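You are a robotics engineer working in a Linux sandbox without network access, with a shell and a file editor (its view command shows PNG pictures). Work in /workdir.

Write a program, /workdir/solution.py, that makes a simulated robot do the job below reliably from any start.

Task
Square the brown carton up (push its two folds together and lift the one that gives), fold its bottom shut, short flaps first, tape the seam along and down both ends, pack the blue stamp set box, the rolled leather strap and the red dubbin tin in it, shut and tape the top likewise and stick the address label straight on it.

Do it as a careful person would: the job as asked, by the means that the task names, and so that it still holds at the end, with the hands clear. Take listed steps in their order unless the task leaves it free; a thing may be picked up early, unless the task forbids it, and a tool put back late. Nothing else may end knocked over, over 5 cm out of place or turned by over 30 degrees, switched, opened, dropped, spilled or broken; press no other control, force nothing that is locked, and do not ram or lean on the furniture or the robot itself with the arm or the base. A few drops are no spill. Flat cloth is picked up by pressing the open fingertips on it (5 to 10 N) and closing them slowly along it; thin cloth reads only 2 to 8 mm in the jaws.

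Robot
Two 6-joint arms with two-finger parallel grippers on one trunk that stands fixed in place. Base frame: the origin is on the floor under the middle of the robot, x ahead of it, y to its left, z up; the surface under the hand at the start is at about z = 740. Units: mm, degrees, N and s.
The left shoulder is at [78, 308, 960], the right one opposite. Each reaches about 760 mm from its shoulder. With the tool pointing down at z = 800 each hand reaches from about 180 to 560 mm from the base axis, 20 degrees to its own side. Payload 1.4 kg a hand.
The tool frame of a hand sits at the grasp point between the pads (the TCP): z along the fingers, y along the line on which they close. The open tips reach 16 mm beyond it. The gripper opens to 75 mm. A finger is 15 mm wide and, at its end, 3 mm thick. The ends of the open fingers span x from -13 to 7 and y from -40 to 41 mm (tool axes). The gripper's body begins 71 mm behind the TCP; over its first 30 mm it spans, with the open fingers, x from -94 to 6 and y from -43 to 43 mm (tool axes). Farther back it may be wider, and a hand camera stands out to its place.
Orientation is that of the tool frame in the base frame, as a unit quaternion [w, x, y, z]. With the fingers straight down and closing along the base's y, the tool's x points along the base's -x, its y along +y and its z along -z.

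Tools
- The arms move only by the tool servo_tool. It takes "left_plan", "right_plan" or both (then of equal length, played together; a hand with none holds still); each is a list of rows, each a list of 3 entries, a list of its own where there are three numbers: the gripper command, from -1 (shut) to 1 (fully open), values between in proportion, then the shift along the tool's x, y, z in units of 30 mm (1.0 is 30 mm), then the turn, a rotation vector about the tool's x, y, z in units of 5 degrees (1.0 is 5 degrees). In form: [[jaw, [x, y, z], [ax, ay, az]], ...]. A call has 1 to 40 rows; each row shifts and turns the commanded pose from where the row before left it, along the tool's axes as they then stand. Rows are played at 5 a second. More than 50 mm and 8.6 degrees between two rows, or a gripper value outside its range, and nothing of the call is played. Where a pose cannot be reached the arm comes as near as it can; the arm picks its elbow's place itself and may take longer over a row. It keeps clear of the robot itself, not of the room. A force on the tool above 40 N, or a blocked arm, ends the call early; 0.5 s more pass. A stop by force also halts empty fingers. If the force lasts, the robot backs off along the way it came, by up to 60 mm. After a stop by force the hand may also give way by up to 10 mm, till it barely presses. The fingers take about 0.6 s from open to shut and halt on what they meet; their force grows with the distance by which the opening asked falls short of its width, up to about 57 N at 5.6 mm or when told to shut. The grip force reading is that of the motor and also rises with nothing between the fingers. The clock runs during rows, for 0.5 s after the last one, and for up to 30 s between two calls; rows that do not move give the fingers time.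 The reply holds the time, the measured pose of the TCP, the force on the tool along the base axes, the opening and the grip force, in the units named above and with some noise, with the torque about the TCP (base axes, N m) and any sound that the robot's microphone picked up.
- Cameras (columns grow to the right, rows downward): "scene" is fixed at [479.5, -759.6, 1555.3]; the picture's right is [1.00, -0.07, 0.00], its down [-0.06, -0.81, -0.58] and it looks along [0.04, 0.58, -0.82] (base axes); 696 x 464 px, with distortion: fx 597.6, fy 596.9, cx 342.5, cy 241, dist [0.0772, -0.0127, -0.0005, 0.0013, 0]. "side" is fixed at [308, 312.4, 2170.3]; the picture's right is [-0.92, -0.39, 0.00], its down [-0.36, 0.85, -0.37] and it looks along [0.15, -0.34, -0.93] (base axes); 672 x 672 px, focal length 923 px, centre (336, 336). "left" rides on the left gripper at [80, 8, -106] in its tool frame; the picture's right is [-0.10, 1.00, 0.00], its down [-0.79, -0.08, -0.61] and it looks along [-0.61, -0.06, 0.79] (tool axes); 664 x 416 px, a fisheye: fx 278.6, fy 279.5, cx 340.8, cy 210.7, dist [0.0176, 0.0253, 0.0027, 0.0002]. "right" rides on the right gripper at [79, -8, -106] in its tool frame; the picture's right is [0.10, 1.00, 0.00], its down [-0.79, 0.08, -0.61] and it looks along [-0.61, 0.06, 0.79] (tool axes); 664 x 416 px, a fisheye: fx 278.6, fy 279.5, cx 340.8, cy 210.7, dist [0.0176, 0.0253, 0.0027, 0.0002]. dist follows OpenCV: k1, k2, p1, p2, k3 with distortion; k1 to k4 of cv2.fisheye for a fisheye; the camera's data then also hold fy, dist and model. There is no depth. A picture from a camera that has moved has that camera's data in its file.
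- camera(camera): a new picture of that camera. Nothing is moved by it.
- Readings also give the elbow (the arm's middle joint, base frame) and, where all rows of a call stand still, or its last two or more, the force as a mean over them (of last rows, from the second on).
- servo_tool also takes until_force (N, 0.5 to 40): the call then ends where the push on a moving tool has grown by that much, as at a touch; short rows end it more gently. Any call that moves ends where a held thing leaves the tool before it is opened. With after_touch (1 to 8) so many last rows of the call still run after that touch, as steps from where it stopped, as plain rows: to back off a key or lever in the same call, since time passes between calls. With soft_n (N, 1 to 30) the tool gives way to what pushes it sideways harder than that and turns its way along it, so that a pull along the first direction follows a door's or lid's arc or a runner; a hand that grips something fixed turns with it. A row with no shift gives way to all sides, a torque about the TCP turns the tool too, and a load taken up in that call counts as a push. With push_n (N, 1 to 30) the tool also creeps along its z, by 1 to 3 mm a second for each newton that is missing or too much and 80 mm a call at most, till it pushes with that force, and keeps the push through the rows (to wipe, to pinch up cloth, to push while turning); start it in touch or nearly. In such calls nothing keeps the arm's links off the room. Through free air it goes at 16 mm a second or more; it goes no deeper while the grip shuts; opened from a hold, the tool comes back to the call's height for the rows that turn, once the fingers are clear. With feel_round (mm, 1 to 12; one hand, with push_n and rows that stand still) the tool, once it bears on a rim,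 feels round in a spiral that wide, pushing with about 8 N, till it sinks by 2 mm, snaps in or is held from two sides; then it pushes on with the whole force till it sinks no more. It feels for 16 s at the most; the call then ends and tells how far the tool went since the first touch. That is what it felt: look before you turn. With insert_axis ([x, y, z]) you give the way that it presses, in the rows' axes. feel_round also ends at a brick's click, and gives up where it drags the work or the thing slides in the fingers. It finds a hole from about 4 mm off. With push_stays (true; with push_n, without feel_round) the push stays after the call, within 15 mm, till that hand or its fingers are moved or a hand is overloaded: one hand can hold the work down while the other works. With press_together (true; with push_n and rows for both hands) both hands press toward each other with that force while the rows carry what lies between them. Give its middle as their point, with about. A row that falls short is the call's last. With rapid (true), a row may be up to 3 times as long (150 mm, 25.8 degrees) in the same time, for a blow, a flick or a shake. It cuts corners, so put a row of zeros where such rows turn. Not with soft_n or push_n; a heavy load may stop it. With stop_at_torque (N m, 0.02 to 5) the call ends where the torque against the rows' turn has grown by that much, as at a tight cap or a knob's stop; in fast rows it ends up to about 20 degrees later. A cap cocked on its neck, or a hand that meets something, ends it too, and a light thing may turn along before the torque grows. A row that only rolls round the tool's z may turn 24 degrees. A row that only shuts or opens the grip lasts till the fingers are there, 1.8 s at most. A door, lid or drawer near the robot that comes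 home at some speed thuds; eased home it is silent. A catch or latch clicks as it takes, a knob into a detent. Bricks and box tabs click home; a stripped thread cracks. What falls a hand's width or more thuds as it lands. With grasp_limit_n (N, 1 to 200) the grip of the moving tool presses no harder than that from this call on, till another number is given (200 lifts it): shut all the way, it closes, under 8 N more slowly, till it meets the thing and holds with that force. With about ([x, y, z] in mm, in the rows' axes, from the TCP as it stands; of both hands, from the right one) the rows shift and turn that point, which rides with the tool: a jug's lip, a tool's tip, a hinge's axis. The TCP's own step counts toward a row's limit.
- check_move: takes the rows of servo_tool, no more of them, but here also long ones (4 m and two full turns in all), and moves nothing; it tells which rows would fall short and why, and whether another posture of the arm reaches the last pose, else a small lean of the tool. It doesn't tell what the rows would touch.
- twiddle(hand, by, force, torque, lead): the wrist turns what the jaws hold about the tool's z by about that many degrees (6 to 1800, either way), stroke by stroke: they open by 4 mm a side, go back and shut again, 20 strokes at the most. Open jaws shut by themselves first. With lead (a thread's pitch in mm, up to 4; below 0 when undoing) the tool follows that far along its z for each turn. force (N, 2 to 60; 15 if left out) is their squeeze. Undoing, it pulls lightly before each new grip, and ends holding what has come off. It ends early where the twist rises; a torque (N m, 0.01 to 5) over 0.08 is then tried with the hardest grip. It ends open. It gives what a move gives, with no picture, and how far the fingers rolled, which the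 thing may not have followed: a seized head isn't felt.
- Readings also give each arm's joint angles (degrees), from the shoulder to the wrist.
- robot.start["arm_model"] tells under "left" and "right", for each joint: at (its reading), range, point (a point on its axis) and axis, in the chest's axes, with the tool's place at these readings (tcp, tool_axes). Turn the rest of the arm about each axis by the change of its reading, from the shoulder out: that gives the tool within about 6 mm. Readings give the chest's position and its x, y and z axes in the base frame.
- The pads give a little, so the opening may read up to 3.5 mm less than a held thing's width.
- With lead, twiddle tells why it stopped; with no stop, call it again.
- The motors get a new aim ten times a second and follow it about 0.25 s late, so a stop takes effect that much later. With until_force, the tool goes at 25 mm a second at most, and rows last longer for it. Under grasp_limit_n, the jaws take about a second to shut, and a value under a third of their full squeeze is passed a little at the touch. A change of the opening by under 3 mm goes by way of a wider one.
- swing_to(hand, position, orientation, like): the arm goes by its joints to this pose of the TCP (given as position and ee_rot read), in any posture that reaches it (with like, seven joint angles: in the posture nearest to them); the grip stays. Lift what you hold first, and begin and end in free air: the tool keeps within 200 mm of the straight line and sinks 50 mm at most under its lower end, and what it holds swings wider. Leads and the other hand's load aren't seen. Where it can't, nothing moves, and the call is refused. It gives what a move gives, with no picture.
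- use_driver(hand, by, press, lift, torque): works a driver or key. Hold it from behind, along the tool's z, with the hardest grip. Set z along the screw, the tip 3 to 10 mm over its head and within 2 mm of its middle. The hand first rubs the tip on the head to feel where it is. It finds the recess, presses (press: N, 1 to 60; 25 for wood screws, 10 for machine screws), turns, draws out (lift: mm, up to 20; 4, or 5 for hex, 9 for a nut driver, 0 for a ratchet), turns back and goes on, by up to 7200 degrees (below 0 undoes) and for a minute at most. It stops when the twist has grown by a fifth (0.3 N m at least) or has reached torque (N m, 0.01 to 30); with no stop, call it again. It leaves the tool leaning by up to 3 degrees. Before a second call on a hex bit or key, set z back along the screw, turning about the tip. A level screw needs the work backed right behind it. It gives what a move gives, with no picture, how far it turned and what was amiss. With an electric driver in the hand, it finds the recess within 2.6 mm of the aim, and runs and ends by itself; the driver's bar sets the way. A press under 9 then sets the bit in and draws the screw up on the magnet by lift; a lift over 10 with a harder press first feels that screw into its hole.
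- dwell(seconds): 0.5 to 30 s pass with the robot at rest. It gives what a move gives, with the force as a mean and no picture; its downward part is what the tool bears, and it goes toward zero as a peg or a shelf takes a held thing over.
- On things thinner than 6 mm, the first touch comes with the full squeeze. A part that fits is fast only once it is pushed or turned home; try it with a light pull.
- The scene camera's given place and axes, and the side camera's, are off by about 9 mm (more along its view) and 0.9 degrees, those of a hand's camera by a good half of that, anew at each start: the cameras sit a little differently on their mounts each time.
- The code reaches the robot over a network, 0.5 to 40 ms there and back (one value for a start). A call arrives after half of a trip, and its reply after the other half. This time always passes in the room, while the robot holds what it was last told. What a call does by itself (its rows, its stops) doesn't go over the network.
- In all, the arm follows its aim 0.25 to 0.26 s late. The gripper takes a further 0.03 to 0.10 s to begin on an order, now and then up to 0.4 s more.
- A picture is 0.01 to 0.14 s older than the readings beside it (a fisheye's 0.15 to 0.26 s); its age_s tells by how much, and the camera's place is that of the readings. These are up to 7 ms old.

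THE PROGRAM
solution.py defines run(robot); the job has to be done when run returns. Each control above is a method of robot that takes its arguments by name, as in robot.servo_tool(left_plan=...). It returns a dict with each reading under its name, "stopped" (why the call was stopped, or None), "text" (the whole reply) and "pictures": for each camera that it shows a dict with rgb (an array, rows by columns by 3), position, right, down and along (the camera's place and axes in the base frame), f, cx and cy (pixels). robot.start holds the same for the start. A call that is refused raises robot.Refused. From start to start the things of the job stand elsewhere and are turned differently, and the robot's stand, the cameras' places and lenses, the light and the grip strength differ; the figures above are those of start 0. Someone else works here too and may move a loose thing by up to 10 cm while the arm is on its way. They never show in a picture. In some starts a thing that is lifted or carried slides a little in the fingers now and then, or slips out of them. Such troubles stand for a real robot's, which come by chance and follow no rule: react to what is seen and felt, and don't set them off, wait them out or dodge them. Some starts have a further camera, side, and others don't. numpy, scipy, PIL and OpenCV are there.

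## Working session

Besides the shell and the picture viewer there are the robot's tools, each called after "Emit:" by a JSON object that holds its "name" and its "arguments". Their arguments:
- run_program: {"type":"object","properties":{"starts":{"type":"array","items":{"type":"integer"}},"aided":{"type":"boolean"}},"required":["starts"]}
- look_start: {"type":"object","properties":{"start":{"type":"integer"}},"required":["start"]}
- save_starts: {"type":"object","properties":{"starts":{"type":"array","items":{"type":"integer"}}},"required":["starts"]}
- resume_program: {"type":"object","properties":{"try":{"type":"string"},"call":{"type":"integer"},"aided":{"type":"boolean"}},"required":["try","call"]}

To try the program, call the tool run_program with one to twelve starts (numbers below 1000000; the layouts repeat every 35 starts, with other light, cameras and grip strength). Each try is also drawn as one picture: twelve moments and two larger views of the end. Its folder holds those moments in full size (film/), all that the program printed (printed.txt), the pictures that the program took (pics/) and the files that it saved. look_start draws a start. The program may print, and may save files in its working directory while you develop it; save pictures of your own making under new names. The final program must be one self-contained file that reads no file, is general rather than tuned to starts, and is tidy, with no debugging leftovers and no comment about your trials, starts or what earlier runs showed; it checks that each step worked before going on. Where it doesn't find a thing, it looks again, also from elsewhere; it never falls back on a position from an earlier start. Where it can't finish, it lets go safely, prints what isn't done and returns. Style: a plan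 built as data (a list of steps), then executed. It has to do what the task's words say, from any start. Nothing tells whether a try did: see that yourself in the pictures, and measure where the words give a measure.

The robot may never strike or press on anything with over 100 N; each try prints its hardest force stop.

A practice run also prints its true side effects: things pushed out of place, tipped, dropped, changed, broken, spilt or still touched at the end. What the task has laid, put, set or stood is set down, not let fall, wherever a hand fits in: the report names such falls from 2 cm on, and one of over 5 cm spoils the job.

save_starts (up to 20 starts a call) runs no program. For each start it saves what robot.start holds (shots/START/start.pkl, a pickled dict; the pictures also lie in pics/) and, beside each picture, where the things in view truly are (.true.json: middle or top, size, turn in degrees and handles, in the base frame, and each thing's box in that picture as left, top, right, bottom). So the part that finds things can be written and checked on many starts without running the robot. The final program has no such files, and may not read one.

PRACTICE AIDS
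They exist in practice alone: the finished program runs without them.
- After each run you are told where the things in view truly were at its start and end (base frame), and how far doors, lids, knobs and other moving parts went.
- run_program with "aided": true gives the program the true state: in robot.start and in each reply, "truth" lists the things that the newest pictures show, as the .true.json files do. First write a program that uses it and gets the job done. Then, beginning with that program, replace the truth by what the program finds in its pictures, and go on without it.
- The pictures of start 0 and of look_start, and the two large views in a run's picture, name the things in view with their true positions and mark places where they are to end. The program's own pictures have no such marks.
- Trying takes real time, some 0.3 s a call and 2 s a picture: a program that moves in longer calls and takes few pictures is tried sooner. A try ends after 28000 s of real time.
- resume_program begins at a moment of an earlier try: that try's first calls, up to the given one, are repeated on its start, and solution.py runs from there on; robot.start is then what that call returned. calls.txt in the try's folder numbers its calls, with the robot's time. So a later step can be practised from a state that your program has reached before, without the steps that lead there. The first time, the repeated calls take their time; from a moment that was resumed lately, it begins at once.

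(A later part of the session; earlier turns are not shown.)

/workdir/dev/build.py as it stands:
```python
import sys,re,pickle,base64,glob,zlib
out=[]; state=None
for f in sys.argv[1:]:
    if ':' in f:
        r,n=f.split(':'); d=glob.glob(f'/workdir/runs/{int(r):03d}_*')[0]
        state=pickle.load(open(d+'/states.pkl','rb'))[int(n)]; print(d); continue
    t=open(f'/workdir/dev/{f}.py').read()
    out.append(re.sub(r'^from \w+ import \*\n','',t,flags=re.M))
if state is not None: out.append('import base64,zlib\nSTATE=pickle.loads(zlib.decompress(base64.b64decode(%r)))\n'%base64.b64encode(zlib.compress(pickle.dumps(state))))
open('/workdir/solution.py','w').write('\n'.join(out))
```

```bash
cd /workdir && cat src/g_job.py
```

```text
from f_job import *
# ------------------------------------------------------------------------------------------ folding and taping


def on_flap(box, side, fold, depth, along, hand, force):
    """The pose and the push of a hand whose fingertip bears on an upper flap, or is 12 mm off it without force."""
    flap = turn(Z, 90 * side) @ shift((WIDE, LONG)[side % 2], along, HINGES[side]) @ turn(Y, -fold)
    return box @ pose(apply(flap, (3 if force else 15, 0, depth))) @ hand, (-force * (box @ flap)[:3, 0], origin(inv(hand)))


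def press(job, touches, **options):
    job.rig.move({arm: T for arm, (T, _) in touches.items()}, {arm: push for arm, (_, push) in touches.items()}, **options)


def fold_shut(job, place):
    """Folds the short flaps, then the long ones, and leaves the left hand holding them down.

    The left jaws straddle the far flap: one finger keeps the left flap down while both bend the far flap over it.
    """
    rig, left, right = job.rig, job.left, job.right
    put_carton(job, job.shapes['carton'], place)
    box = slant = None

    def fork(fold, force, across=21, opening=75):
        return on_flap(box, LEFT, fold, 47, -across, aim(-90, 71) @ shift(-5, opening / 2 + 2, -15), force)

    def tip(fold, force, yaw, pitch):
        return on_flap(box, RIGHT, fold, 54, 30, aim(yaw + 0.17 * fold, pitch + 0.11 * fold, 6) @ BY_TIP, force)

    def shorts(fold, force):
        return {left: fork(fold, force), right: tip(fold, force, *slant)}

    def near(fold, force):
        return on_flap(box, NEAR, fold, 64, -28, aim(18, 62 - 0.3 * fold, 38) @ BY_TIP, force)

    def astride(fold, force):
        return on_flap(box, FAR, fold, 50, 76, aim(-90, 74 - 0.2 * fold) @ shift(-3, -39, -15), force)

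    def folded(*folds):
        job.note('carton', np.r_[job.places['carton'][:3], 0, folds])

    def come():
        nonlocal box, slant
        box, slants = job.frame('carton'), vec(*every((28, 22, 16, 10), (48, 54, 60, 66)))
        ways = np.stack([tip(fold, force, *slants.T)[0] for fold, force in ((-18, 0), (0, 0), (30, 1), (60, 1), (94, 1))], 1)
        context = dict(ignore=['carton'], also=rig.room['carton'][4:7:2], opening=0, other=NOTHING)
        slant = slants[rig.choose(right, ways, norm(slants - slants[0]) / 3, **context)]
        for (arm, (T, _)), opening in zip(shorts(-18, 0).items(), (75, 0)):
            rig.travel(arm, T, opening)
    job.approach('carton', rig.arms, come)
    press(job, shorts(0, 0), settle=1)
    for fold, force in ((0, 0.2), (18, 4.5), (37, 5.5), (56, 5.5), (75, 5.5), (94, 4.5)):
        press(job, shorts(fold, force), step=6, settle=fold > 0)
    require(max(left.above, right.above) < 8, 'the short flaps are not down')
    press(job, {left: fork(94, 3.5, WIDE - 7, 10)}, openings={left: 10}, rows=9)
    hinge = box @ shift(WIDE, 0, HINGES[FAR])
    rig.move({left: hinge @ turn(Y, -np.linspace(12, 48, 4)) @ inv(hinge) @ left.goal})
    folded(42, 90, 0, 90)
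    rig.move({right: shift(z=22) @ right.goal}, {right: NO_FORCE})
    rig.travel(right, pose(-20 * box[:3, 0]) @ near(0, 0)[0])
    for fold, force in ((0, 0.2), (18, 4.5), (37, 6), (56, 6.5), (74, 7), (90, 12)):
        press(job, {right: near(fold, force), left: (left.goal, (-force * cos(fold) * box[:3, 0] - 3.5 * Z, left.push[1]))}, step=6)
    require(right.above < 9, 'the near flap is not down')
    rig.move({left: shift(z=16) @ left.goal}, {left: NO_FORCE}, openings={left: 36})
    rig.move({left: left.goal @ shift(z=-110)}, step=20)
    folded(20, 90, 90, 90)
    job.search('carton', [study(v) for v in rig.look(left, right)], job.places['carton'], (28, 22, 14, 0, 25, 0, 0, 0), least=0.28)
    box, rest = job.frame('carton'), job.places['carton'][4 + FAR]
    rig.travel(left, astride(rest, 0)[0] @ shift(z=-70), 75)
    for fold, force in ((rest, 0), (rest + 18, 5), (62, 8), (77, 8), (90, 12)):
        press(job, {left: astride(fold, force)}, step=7)
    rig.move({right: shift(z=30) @ right.goal}, {right: NO_FORCE, left: -13 * Z})
    folded(90, 90, 90, 90)
    require(left.above < 9, 'the long flaps are not down')


# The roller's way: place along the seam, height over the top, the gun's lean, and its push along and up.
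TAPE_START = [(-165, -55, -15, 0, 0), (-146, -55, -15, 0, 0)]
TAPE_FIRST_END = [(-136, -55, -15, 6, 0), (-136, -36, -15, 6, 0)]
TAPE_FIRST_HALF = [(-136, -12, -15, 6, 0), (-137, 3, -14, 1.5, 0), (-131, 15, -10, 0.5, 0), (-112, 13, -5, 0, -3),
                   (-104, 12, 0, 0, -7), (-10, 12, 8, 0, -8)]
TAPE_SECOND_HALF = [(112, 12, 37, 0, -9), (126, 11, 41, 0, -10), (135, 6, 44, 0, -3)]
TAPE_CORNER = [(136, -14, 48, -6, 0), (136, -36, 48, -6, 0)]
TAPE_LAST_END = [(136, -55, 48, -6, 0)]
TAPE_CUT = [(138, -55, 30, -4, 0), (142, -55, 15, -3, 0), (175, -45, 10, 0, 0), (180, 50, 10, 0, 0)]


def roller(job, grasp, along, height, lean, forward, upward):
    """The right hand's pose and push at a stop on the roller's way."""
    box = job.frame('carton')
    gun = box @ shift(0, along, TOP + height) @ turn(X, -lean) @ turn(Y, -90) @ turn(Z, 180) @ pose(-ROLLER)
    return gun @ grasp, (box[:3, :3] @ (0, forward, upward), apply(inv(grasp), ROLLER))


def seam_in_reach(job, slack):
    way = [roller(job, TAPING_GRASPS[0], *stop)[0] for stop in TAPE_START + TAPE_FIRST_HALF + TAPE_LAST_END + TAPE_CUT]
    return job.right.chain.slack(job.right.joints(np.array(way))).min() > slack


def hold_flaps(job):
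    """Presses the creased long flaps down again, with a finger of the left hand on each."""
    rig, left = job.rig, job.left
    job.note('carton', np.r_[job.places['carton'][:4], 52, 88, 52, 88])
    job.find_carton()
    if not seam_in_reach(job, 10):
        shove_carton(job, 50)
        job.find_carton()
    hold = job.frame('carton') @ shift(0, 76, TOP + 1) @ aim(-90, 56) @ BY_TIP
    rig.travel(left, shift(z=75) @ hold, 75, settle=1)
    rig.move({left: shift(z=40) @ hold})
    rig.move({left: hold}, {left: -13 * Z}, step=5)
    job.note('carton', np.r_[job.places['carton'][:4], [90] * 4])
    require(left.above < 9, 'the long flaps are not down')


def tape_seam(job):
    rig, left, right = job.rig, job.left, job.right

    def roll(way, **options):
        """Tells what is heard on the way: tape rips off the roll, and snaps where a strip ends."""
        rig.heard = ''
        for stop in way:
            press(job, {right: roller(job, job.grasp[right], *stop)}, step=6, **options)
        return rig.heard

    def round_corner():
        """The roller must pass outside the ledge where the end wall meets the flaps."""
        for along in (143, 153, 163):
            heard = roll([(along, 2, 46, 0, 0)]) + roll([(along, -14, 48, 0, 0)], settle=2)
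            if right.above < 5:
                return heard + roll(TAPE_CORNER)
        raise Failed('the roller is caught on the edge')
    park_gun(job)
    if not left.push[0].any():
        hold_flaps(job)
    job.watch(right, origin(job.frame('carton')), 330, 45)
    job.find('carton', [right])
    require(seam_in_reach(job, 5), 'the carton has slid out of reach')
    take_gun(job, TAPING_GRASPS)
    rig.travel(right, roller(job, job.grasp[right], *TAPE_START[0])[0], step=30)
    check_gun(job)
    press(job, {right: roller(job, job.grasp[right], *TAPE_START[1])}, settle=3)
    roll(TAPE_FIRST_END)
    heard = roll(TAPE_FIRST_HALF)
    require('rip' in heard, 'the tape has not taken')
    holds = job.frame('carton') @ shift(66, 78, TOP + 3) @ aim(np.arange(-112, -91, 5), 61, -42) @ BY_TIP
    hold = holds[np.argmax(np.minimum(left.chain.slack(left.joints(shift(z=30) @ holds)), 5))]
    rig.move({left: [shift(z=30) @ left.goal, shift(z=30) @ hold]}, {left: NO_FORCE}, openings={left: 0})
    rig.move({left: hold}, {left: -14 * Z}, step=6)
    heard += roll(TAPE_SECOND_HALF) + round_corner()
    require('snap' in roll(TAPE_LAST_END + TAPE_CUT), 'the tape is not cut')
    rig.move({left: shift(z=40) @ hold}, {left: NO_FORCE})
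    lay_gun(job, GUN_STAND)
    require(heard.count('rip') > 8 and 'snap' not in heard, 'the tape is not in one piece')
    require(not bare_spots(job).any(), 'the tape does not cover the seam and both ends')


def bare_spots(job):
    """For spots along the seam and down both ends: whether they are seen, and no more orange than the card beside them."""
    box, spots = job.frame('carton'), vec(0, [-LONG - 2, -105, -35, 35, 105, LONG + 2], TOP - np.array([30, 0, 0, 0, 0, 30]))
    for arm, side in zip(job.rig.arms, (1, -1)):
        job.watch(arm, apply(box, (0, side * LONG, TOP - 20)), 270, 45, side * box[:3, 1])
    views = [study(v) for v in job.rig.look(*job.rig.arms)]
    job.find('carton', job.rig.arms, views)
    box, seen, taped = job.frame('carton'), False, False
    points = np.stack([apply(box, spots + across * X) for across in (-55, -10, 10, 55)])
    for view in views:
        facing = (unit(apply(inv(box), origin(view.T)) - spots) * [-Y, Z, Z, Z, Z, Y]).sum(-1) > 0.25
        plain = facing & np.multiply(*view.sample(view.open, points)).all(0)
        tint = view.sample(view.tint, points)[0]
        seen, taped = seen | plain, taped | plain & (tint[1:3].mean(0) > 1.18 * tint[::3].mean(0))
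    return seen & ~taped


# ----------------------------------------------------------------------------------------------------- packing

# For each of the goods: the hand's pitches, and its berth across and along the carton.
BERTHS = {'stamp set box': ((0, -8, 8), 36, (0, -14, 14)), 'leather strap': ((16, 22), -34, (-44, -40, -36, -32)),
          'dubbin tin': ((-12, -18), -34, (44, 40, 36, 32))}
CARTON_FLOOR = TABLE + 8


def footing(job, places):
    """The frames at the feet of things that stand at these places, on the tray or on the table."""
    x, y, yaw = np.moveaxis(places, -1, 0)
    on_tray = (np.abs(apply(inv(job.frame('tray')), vec(x, y, 0))) < 85).all(-1)
    return spot(x, y, TABLE + 4 * on_tray, yaw)


def grasps_on(shape, pitches):
    return shift(z=shape.bounds[1][2] - 9) @ aim(*every(np.arange(90, 450, shape.turns), pitches))


def body_of(name):
    """Balls that cover one of the goods."""
    if name == 'stamp set box':
        return vec(*every((-10, 10), (-40, 0, 40), 18, 18))
    return np.array([(0, 0, 19, 30.0)])


def down_to(poses):
    return shift(z=np.array([85, 40, 0])) @ poses[..., None, :, :]


def pick(job, arm, name, pitches):
    rig = job.rig

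    def way_in():
        paths = down_to(footing(job, job.places[name]) @ grasps_on(job.shapes[name], pitches))
        return paths[rig.choose(arm, paths, np.arange(len(paths)) % len(pitches) * 4, opening=70, ignore=[name, 'tray', 'table'])]
    job.approach(name, [arm], lambda: rig.travel(arm, way_in()[0], 70))
    path = way_in()
    rig.move({arm: path[1]}, step=20, settle=1)
    rig.move({arm: path[2]}, settle=1)
    rig.jaws({arm: 0}, force=20)
    require(abs(arm.width - 2 * job.shapes[name].bounds[1][0]) < 8, f'the {name} is not in the hand')
    job.hold(arm, name, inv(footing(job, job.places[name])) @ path[2], body_of(name))
    rig.move({arm: path[0]}, step=15)


def set_down(job, arm, path, aside=0 * Z):
    """Brings what a hand holds down a path, lets go of it there and goes back up. It steps aside if it lands on something."""
    rig = job.rig
    rig.travel(arm, path[0], step=30, settle=1)
    try:
        rig.move({arm: path[1:-1]}, step=15, settle=1)
        for steps in range(4):
            rig.feel_down(arm, pose(steps * aside) @ path[-1], 7.5)
            if arm.goal[2, 3] < path[-1, 2, 3] + 10 or steps == 3:
                break
            rig.move({arm: pose(np.array([8 * Z, 8 * Z + aside])) @ arm.goal}, settle=1)
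        require(arm.width > 20, f'the {job.holding[arm]} has slipped out')
        job.let_go(arm)
        rig.jaws({arm: arm.width + 11})
    finally:
        rig.move({arm: path[(path[:, 2, 3] > arm.here[2, 3] + 10)[1:].sum()::-1]}, step=18)


def ease_of_fetching(job, name, feet):
    paths = down_to(feet[:, None] @ grasps_on(job.shapes[name], BERTHS[name][0]))[:, :, ::2]
    return job.rig.rate(job.right, paths, opening=70, ignore=[name, 'tray', 'table'], other=NOTHING).max(-1)


def free_places(job, name):
    """Where a thing could stand, on the tray or on the table beside it, and how easily the right hand takes it from there."""
    rig, tray = job.rig, job.frame('tray')
    x, y, yaw = every(np.arange(-76, 30, 12), np.arange(-300, 50, 10), np.arange(0, job.shapes[name].turns, 15))
    feet = footing(job, np.c_[apply(tray, vec(x, y, 0))[:, :2], yaw + yaw_of(tray)])
    balls = carry(feet, body_of(name))
    on_tray = (np.abs(apply(inv(tray), balls[..., :3])[..., :2]) + balls[..., 3:] < (82, 77)).all((1, 2))
    beside = (off_blocks(balls * [1, 1, 0, 1] + [0, 0, TABLE + 6, 0], rig.room['tray']) > 6) & (balls[..., 0] > tray[0, 3] - 92)
    others = [b for thing, group in rig.room.items() if thing not in (name, 'tray', 'table') for b in group]
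    feet = feet[(on_tray | beside.all(1)) & (off_blocks(balls, others).min(1) > 8) & (np.abs(origin(feet)[:, 1]) < 110)]
    return feet, ease_of_fetching(job, name, feet)


def hand_over(job, name):
    """The left hand stands a thing where the right one can take it."""
    rig, left = job.rig, job.left
    feet, ease = free_places(job, name)
    require((ease > 2).any(), f'there is no place to hand the {name} over')
    feet, ease = feet[ease > 2], ease[ease > 2]
    job.rest(job.right)
    context = dict(opening=64, ignore=[name, 'tray', 'table'])
    onward = {pitch: rig.rate(left, down_to(feet[::len(feet) // 40 + 1, None] @ grasps_on(job.shapes[name], pitch)), **context).max()
              for pitch in (0, 15, -15, 30)}
    pick(job, left, name, [pitch for pitch in onward if onward[pitch] > max(onward.values()) - 8])
    turns = turn(Z, np.arange(0, 360, max(job.shapes[name].turns, 30)))
    paths = down_to(feet[:, None] @ turns @ job.grasp[left]).reshape(-1, 3, 4, 4)
    path = paths[rig.choose(left, paths, -np.repeat(ease, len(turns)), **context)]
    set_down(job, left, path)


def is_packed(job, name):
    """Looks down into the carton for the thing's colour."""
    box = job.frame('carton')
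    job.watch(job.right, apply(box, (0, 0, -15)), 320, 4)
    view = study(job.rig.look(job.right, fixed=False)[0])
    points = apply(box, patch(np.arange(-80, 81, 5), np.arange(-115, 116, 5), -15))
    shows = np.multiply(*view.sample(view.colours[SHAPES[name].marks[0][0]], points[None]))[0] > 0
    return (shows & ~job.behind_carton(points, origin(view.T))).sum() > 20


def pack(job, name):
    if name in job.rig.room or not is_packed(job, name):
        job.find_again(name)
        if ease_of_fetching(job, name, footing(job, job.places[name][None]))[0] < 4:
            hand_over(job, name)
        stow(job, name)
        del job.rig.room[name]
        require(is_packed(job, name), f'the {name} is not in the carton')


def stow(job, name):
    rig, right = job.rig, job.right
    pitches, across, alongs = BERTHS[name]
    job.rest(job.left)
    pick(job, right, name, pitches)
    rise, share = np.array([(195, 0.92), (145, 0.85), (95, 0.7), (45, 0.5), (0, 0)]).T
    twists = (-6, 0) if name == 'stamp set box' else (0, 7, 14)
    twist, along, drift, tilt = (a[:, None] for a in every(twists, alongs, (-5, 0, 5, 10), (12, 19, 26, 5)))
    upright = pose(R=job.grasp[right][:3, :3])
    upright = turn(Z, -heading(upright[:3, 1])) @ upright
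    floor = spot(*job.places['carton'][:2], CARTON_FLOOR + job.grasp[right][2, 3] + 1, job.places['carton'][2])
    tilt = 0.28 * across * (1 - share) + tilt * share ** 2
    paths = floor @ shift(across + (drift - across) * share, along, rise) @ turn(Y, -tilt) @ turn(Z, twist) @ upright
    context = dict(opening=60, graze=6, ignore=['table', 'carton'], also=rig.room['carton'][:8])
    set_down(job, right, paths[rig.choose(right, paths, np.abs(along[:, 0] - alongs[0]) * 1.5, **context)], 9 * floor[:3, :3] @ unit(vec(across, 2 * alongs[0], 0)))


# --------------------------------------------------------------------------------------------------- the label

LABEL_FIELD = spot(43, 0, TOP, -90)  # on the far flap, along the seam
FREE_LENGTH = 95  # of the label beyond the fingertips


def laying_paths(job, pinches):
    """Ways of the left hand that lay the label down on the top, far end first, for each pinch."""
    rise = np.array([55, 42, 32, 22, 12, 4])
    arc = job.frame('carton') @ LABEL_FIELD @ shift(57 - FREE_LENGTH * cos(rise), 0, FREE_LENGTH * sin(rise))
    return arc @ aim(0, np.array([[62], [68], [56]])) @ pinches[..., None, None, :, :]


def dabbing_ways(job):
    """The right fingertip in the middle of the label and then all over it, for each slant of the hand."""
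    points = job.frame('carton') @ LABEL_FIELD @ pose(np.r_[[(25, 0, 0)], patch((40, 0, -40), (-23, 0, 23), 0)])
    return points @ (aim(*every(np.arange(60, 200, 15), (25, 40), (-60, -30, 0, 30, 60))) @ BY_TIP)[:, None]


def peel_label(job):
    """Pinches the end that overhangs the feeder, and lifts it over the rest so that the label peels."""
    rig, left = job.rig, job.left
    skew, pitch, roll = (a[:, None] for a in every((0, 15, -15, 30, -30), (60, 70, 50), (90, -90)))
    pinches = turn(Z, roll) @ turn(Y, skew) @ BY_TIP
    onward = rig.rate(left, laying_paths(job, pinches[:, 0]), opening=0, touching=20, other=NOTHING).max(-1)
    back, peeled, steeper = np.array([(55, 0, 0), (27, 0, 0), (0, 0, 0), (0, 25, 8), (0, 60, 10), (0, 135, 5)]).T
    job.approach('label', [left], lambda: job.watch(left, origin(job.frame('label')) + 815 * Z, 200, 25))
    paths = job.frame('label') @ shift(-39 - back + 0.4 * peeled, 0, 815 + 0.8 * peeled) @ aim(0, pitch - steeper) @ pinches
    best = rig.choose(left, paths, np.arange(len(paths)) - 3 * np.minimum(onward, 12), opening=40, ignore=['label'])
    rig.travel(left, paths[best, 0], 40)
    for T in paths[best, 1:3]:
        rig.move({left: T}, settle=2)
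    rig.jaws({left: 0})
    rig.move({left: paths[best, 3:]}, step=5)
    view = study(rig.look(left, fixed=False)[0])
    feeder = apply(job.frame('label'), patch((0, 25, 50), (-25, 0, 25), 815))
    require(np.multiply(*view.sample(view.colours['white'], feeder[None])).mean() < 0.1, 'the label is still on the feeder')
    job.grasp[left] = pinches[best, 0]
    left.held = carry(inv(job.grasp[left]), vec(*every(5, (-22, 22), (20, 50, 80), 18)))


def lay_label(job):
    """Lays the label on the top, and pins it while the left hand lets go."""
    rig, left, right = job.rig, job.left, job.right
    path = None

    def come():
        nonlocal path
        paths = laying_paths(job, job.grasp[left])
        path = paths[rig.choose(left, paths, np.arange(3) * 5, opening=0, touching=20, other=NOTHING)]
        job.watch(right, apply(job.frame('carton'), -80 * Y), 330, 45, -job.frame('carton')[:3, 1])
        rig.travel(left, path[0], step=30, settle=2)
    if left.held.size:
        job.approach('carton', [right], come)
        rig.move({left: path[1:]}, step=5)
        left.held = NOTHING
        pins = dabbing_ways(job)[:, :1]
        pin = pins[rig.choose(right, pins, opening=0, touching=4), 0]
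        rig.travel(right, shift(z=35) @ pin, 0)
        rig.move({right: pin}, {right: -6 * Z}, step=8)
        rig.move({left: shift(z=5) @ left.goal}, openings={left: 10}, rows=3)
        rig.move({left: left.goal @ shift(z=-60)}, step=6)
        rig.move({right: shift(z=30) @ pin}, {right: NO_FORCE})


def press_label(job):
    rig, right = job.rig, job.right
    job.rest(job.left)
    ways = dabbing_ways(job)[:, 1:]
    dabs = ways[rig.choose(right, ways, norm(right.joints(ways[:, 0]) - right.q) / 10, opening=0, touching=4)]
    rig.travel(right, shift(z=20) @ dabs[0], 0)
    for T in dabs:
        rig.move({right: shift(z=14) @ np.array([right.goal, T])}, {right: NO_FORCE}, rows=2)
        rig.move({right: T}, {right: -9 * Z}, step=5)
    rig.move({right: shift(z=50) @ right.goal}, {right: NO_FORCE})


def check_label(job):
    field = job.frame('carton') @ LABEL_FIELD
    job.watch(job.right, origin(field), 280, 30)
    views = [study(v) for v in job.rig.look(job.right)]
    job.find('carton', [job.right], views)
    field = job.frame('carton') @ LABEL_FIELD
    sureness, place = job.match(STUCK_LABEL, views, np.r_[origin(field)[:2], yaw_of(field)], np.array([40, 40, 25]), 400)
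    require(sureness > 0.42, 'the label is not on the top')
    require(abs(place[2] - yaw_of(field)) < 8, 'the label is crooked')
```

```bash
cd /workdir && cat src/h_plan.py src/z_dev.py src/build.py; cat src/sum.sh
```

```text
from g_job import *
# --------------------------------------------------------------------------------------------------- the plan


def clear_hands(job):
    for arm in job.rig.arms:
        job.rest(arm)


PLAN = [
    ('find the things', survey),
    ('square the carton up', square_up),
    ('lay the tape gun ready', park_gun),
    ('stand the carton bottom up', put_carton, BOTTOM_UP, WORK),
    ('fold the bottom shut', fold_shut, WORK),
    ('tape the bottom', tape_seam),
    ('lay the carton on its side', put_carton, ON_ITS_SIDE, TURNING, 50),
    ('stand the carton upright', put_carton, UPRIGHT, PACKING),
    ('pack the stamp set box', pack, 'stamp set box'),
    ('pack the leather strap', pack, 'leather strap'),
    ('pack the dubbin tin', pack, 'dubbin tin'),
    ('fold the top shut', fold_shut, PACKING),
    ('tape the top', tape_seam),
    ('push the carton within easy reach', make_room),
    ('peel the label off', peel_label),
    ('lay the label on the top', lay_label),
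    ('press the label down', press_label),
    ('see that the label sits straight', check_label),
]
TIDYING = [
    ('put the tape gun back', return_gun),
    ('take the hands clear', clear_hands),
]


def recover(job, arm):
    """Frees a hand after a mishap: it lays down what it still holds, and what it has lost is noted as lost."""
    job.rig.wait(1)
    name = job.holding.get(arm)
    if name and arm.width < 10:
        job.let_go(arm)
        del job.rig.room[name]
    job.rig.withdraw(arm)
    if job.holding.get(arm) == 'tape gun':
        lay_gun(job, GUN_STAND)
    elif arm in job.holding:
        set_down(job, arm, down_to(footing(job, job.places[name]) @ job.grasp[arm]))
    job.rest(arm)


def succeeds(job, what, action, *arguments):
    try:
        action(job, *arguments)
    except (Failed, job.rig.robot.Refused) as trouble:
        print(f'Could not {what}: {trouble}.')
        return False
    return True


def carry_out(job, what, step, *arguments):
    """Tries a step a few times."""
    for _ in range(5):
        if succeeds(job, what, step, *arguments):
            return True
        for arm in job.rig.arms[::-1]:
            any(succeeds(job, f'free the {arm.name} hand', recover, arm) for _ in range(3))
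    return False


def run(robot):
    job, undone = Job(robot), []
    for step in PLAN:
        if undone or not carry_out(job, *step):
            undone.append(step[0])
    for step in TIDYING:
        if not carry_out(job, *step):
            undone.append(step[0])
    print(f"Not done: {'; '.join(undone)}." if undone else 'The carton is packed, taped and labelled.')
from h_plan import *
import pickle, sys, types, base64, zlib, contextlib, traceback, time
np.set_printoptions(precision=1, suppress=True, linewidth=200)
def I(v): return ','.join(str(int(round(float(x)))) for x in v)
class Tap:
    def __init__(s, robot, n):
        s.r, s.start, s.Refused, s.n, s.truth, s.t = robot, robot.start, robot.Refused, n, {}, 0
    def __getattr__(s, name):
        def call(**k):
            r = getattr(s.r, name)(**k); s.n += 1; s.t = r.get('time', s.t)
            if name == 'camera': s.truth.update({t['name']: t for t in r.get('truth', [])})
            else: s.last = r
            if set(str(r.get('heard') or '').replace(',', ' ').split()) - {'rip'}: print('   ', s.n, 'heard', r['heard'])
            if r.get('stopped'): print('   ', s.n, 'STOP', r['stopped'])
            for key in r:
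                if 'out of reach' in key:
                    print('   ', s.n, key[:10], r[key])
            return r
        return call
LOG, FITS, STATES, VERBOSE = [], [], {}, 1
def tell(tap):
    out = []
    for k, t in sorted(tap.truth.items()):
        if 'now' in t:
            if abs(t['now']) > 2 and abs(t['now']-90) > 1.5 and k[13:] not in ('back wall', 'right wall'): out.append(''.join(w[:2 if w == 'back' else 1] for w in k.split()[2:]) + '=%d' % t['now'])
        elif k == 'brown carton': out.append(f"{I(t['centre'])} y{t['yaw']:.0f} t{t['tilt']}")
    return ' '.join(out)
def pack_view(v):
    d = {k: getattr(v, k) for k in ('name', 'given', 'T', 'focal', 'centre', 'fisheye', 'dist', 'posture', 'arms', 'n')}
    d['png'] = cv2.imencode('.png', v.rgb)[1]; return d
def instrument():
    look, search, play, evidence = Rig.look, Job.search, Rig.play, Shape.evidence
    def look2(s, *a, **k):
        s.robot.truth = {}; V = look(s, *a, **k)
        for i, v in enumerate(V): v.n = s.robot.n - len(V) + 1 + i; LOG.append({**pack_view(v), 'truth': dict(s.robot.truth)})
        return V
    def evidence2(s, x, views):
        e = evidence(s, x, views); FITS.append((s, x, [v.n for v in views], e))
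        return e
    def search2(s, name, *a, **k):
        n0 = len(FITS); ok = search(s, name, *a, **k)
        if len(FITS) == n0: print('  see', name, 'hidden'); return ok
        f = max(FITS[n0:], key=lambda f: min(1.5 * f[3][0], f[3][1]) if f[0].marks else f[3][0])
        if VERBOSE or not ok or f[3][0] < .45: print('  see', s.rig.robot.n, name, I(f[1]), 'ev', *[I(np.array(f[3][:1 + bool(f[0].marks)]) * 100) for f in FITS[n0:]], '' if ok else 'NO', *(['|', tell(s.rig.robot)] if name == 'carton' else [])); return ok
    def play2(s, paths, *a, **k):
        try: play(s, paths, *a, **k)
        finally:
            if TRACE[0] <= s.step <= TRACE[1] and hasattr(s.robot, 'r') and 'last' in s.robot.__dict__:
                who = [f for f in traceback.extract_stack()[:-1] if f.name not in ('move', 'jaws', '<lambda>')][-1]
                if who.name not in ('settle', 'travel', 'survey'):
                    n = s.robot.n
                    if FILM:
                        fixed, s.fixed = s.fixed, {c: x for c, x in s.fixed.items() if c in FILM}; s.look(*[a for a in s.arms if a.name in FILM]); s.fixed = fixed
                    print('   ', n, who.name[:9], *[f"{a.name[0]} e{I(change(a.goal, a.here))} F{I(s.robot.last[a.name + '_ft_force'])} w{a.width:.0f}/{s.robot.last[a.name + '_gripper_force']:.0f}" for a in paths], *(['|', tell(s.robot)] if FILM else []))
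    seat = seat_of_gun
    def seat2(v, T):
        g = seat(v, T); print('  held', v.n, change(np.eye(4), inv(TAPING_GRASPS[0]) @ g)); return g
    globals()['seat_of_gun'] = seat2
    Rig.look, Job.search, Rig.play, Shape.evidence = look2, search2, play2, evidence2
def peek(job):
    rig=job.rig; fixed, rig.fixed = rig.fixed, {'scene': rig.fixed['scene']}; rig.look(); rig.fixed = fixed; return rig.robot.truth
class Held(Shape): pass
def register():
    m = sys.modules['sol'] = types.ModuleType('sol'); m.__dict__.update(globals())
    for c in list(globals().values()):
        if isinstance(c, type) and c.__module__ == Failed.__module__ and c is not Failed: c.__module__ = 'sol'
def run(robot):
    register(); instrument()
    with open('out.txt', 'w', buffering=1) as f, contextlib.redirect_stdout(f):
        if STATE:
            first, n, job = pickle.loads(zlib.decompress(base64.b64decode(STATE))); job.rig.robot = Tap(robot, n); job.shapes.update(SHAPES)
            for k, v in dict(guises={}, holding={}, gun_home=None, ).items(): job.__dict__.setdefault(k, v)
            job.guises.update({n: [s, *GUISES.get(n, ())] for n, s in SHAPES.items()})
            if 'carton' in job.shapes:
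                c = job.shapes['carton']; job.guises['carton'] = [s for s in (OPENED, BOTTOM_UP, ON_ITS_SIDE, UPRIGHT) if (s.lying, s.shut) == (c.lying, c.shut)]; job.shapes['carton'] = job.guises['carton'][0]
        else: first, job = 0, Job(Tap(robot, 0))
        tap = job.rig.robot
        try:
            for k, (name, step, *args) in list(enumerate(PLAN + TIDYING))[first:LAST + 1]:
                job.rig.step = k
                if RETRY: require(carry_out(job, name, step, *args), 'gave up')
                else: step(job, *args)
                job.rig.wait(0.5); job.rig.robot = None; STATES[k + 1] = tap.n, pickle.dumps((k + 1, tap.n, job)); job.rig.robot = tap
                print(f'DONE {k} {name} call {tap.n} t={tap.t:.0f}')
        except Exception as e:
            print('FAIL', tap.n, repr(e), [f'{f.name}:{f.lineno}' for f in traceback.extract_tb(e.__traceback__)[1:]])
            job.rig.look(*job.rig.arms)
    pickle.dump((LOG, FITS), open('log.pkl', 'wb')); pickle.dump(STATES, open('states.pkl', 'wb'))
# build.py [final] [from=RUN[.START]:STEP] [last=K] [trace=a-b] [film=scene,side] [retry=1]
import sys,re,pickle,base64,glob,zlib
A=dict(a.partition('=')[::2] for a in sys.argv[1:])
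mods=['a_geo','b_cam','c_rig','d_cal','e_see','f_job','g_job','h_plan']+([] if 'final' in A else ['z_dev'])
t='\n\n'.join(re.sub(r'^from \w+ import \*\n','',open(f'/workdir/src/{m}.py').read(),flags=re.M) for m in mods)
if 'exp' in A: t+='\n'+open(f"/workdir/src/x_{A['exp']}.py").read()+f"\nPLAN[{A['from'].split(':')[1]}:]=[('exp',exp)];TIDYING.clear()\n"
if 'final' not in A:
    state=None
    for before,what in (("    require(heard.count('rip') > 8","'rips',heard.count('rip'),heard.count('snap')"),("    return seen & ~taped","'tape',I(seen),I(taped)"),("    return (shows & ~job.behind","'packed',view.n,int(shows.sum()),int((shows & ~job.behind_carton(points, origin(view.T))).sum())"),
        ("    require(sureness > 0.42, 'the label is not","'label',round(float(sureness),2),I(change(np.eye(4),inv(field)@STUCK_LABEL.frame(place)))")):
        if before in t: t=t.replace(before,f"    print('  spy',{what})\n"+before)
        else: print('no spy',before)
    if 'from' in A:
        r,k=A['from'].split(':'); r,_,s=r.partition('.'); d=glob.glob(f'/workdir/runs/{int(r):03d}_start{s or "*"}')[0]
        n,b=pickle.load(open(d+'/states.pkl','rb'))[int(k)]; state=base64.b64encode(zlib.compress(b)); print('resume',d.split('/')[-1],n)
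    t+=f"\nSTATE={state!r}\nLAST={A.get('last',99)}\nTRACE={tuple(map(int,A.get('trace','-1--1'.replace('-1--1','99-99')).split('-')))}\nFILM={A.get('film','')!r}\nRETRY={A.get('retry',0)}\n"
open('/workdir/solution.py','w').write(t); compile(t,'solution.py','exec')
# short summary of the latest run: troubles, spies, last step
cd /workdir; date +%T; n=$(ls runs | tail -1 | cut -c1-3); for d in runs/${R:-$n}_*; do echo "== $d pushes $(grep -c 'push_fold' $d/out.txt) | $(grep DONE $d/out.txt | tail -1) |" $(grep -E 'spy' $d/out.txt | sed 's/  spy//; s/packed [0-9]* [0-9]*/p/; s/held [0-9]*//' | tr -s ' ' | tr '\n' ';'); grep -nE "Could|FAIL| NO|hidden|heard (thud|cr|cl)| row " $d/out.txt | cut -c1-${W:-150} | head -${T:-8}; done
```

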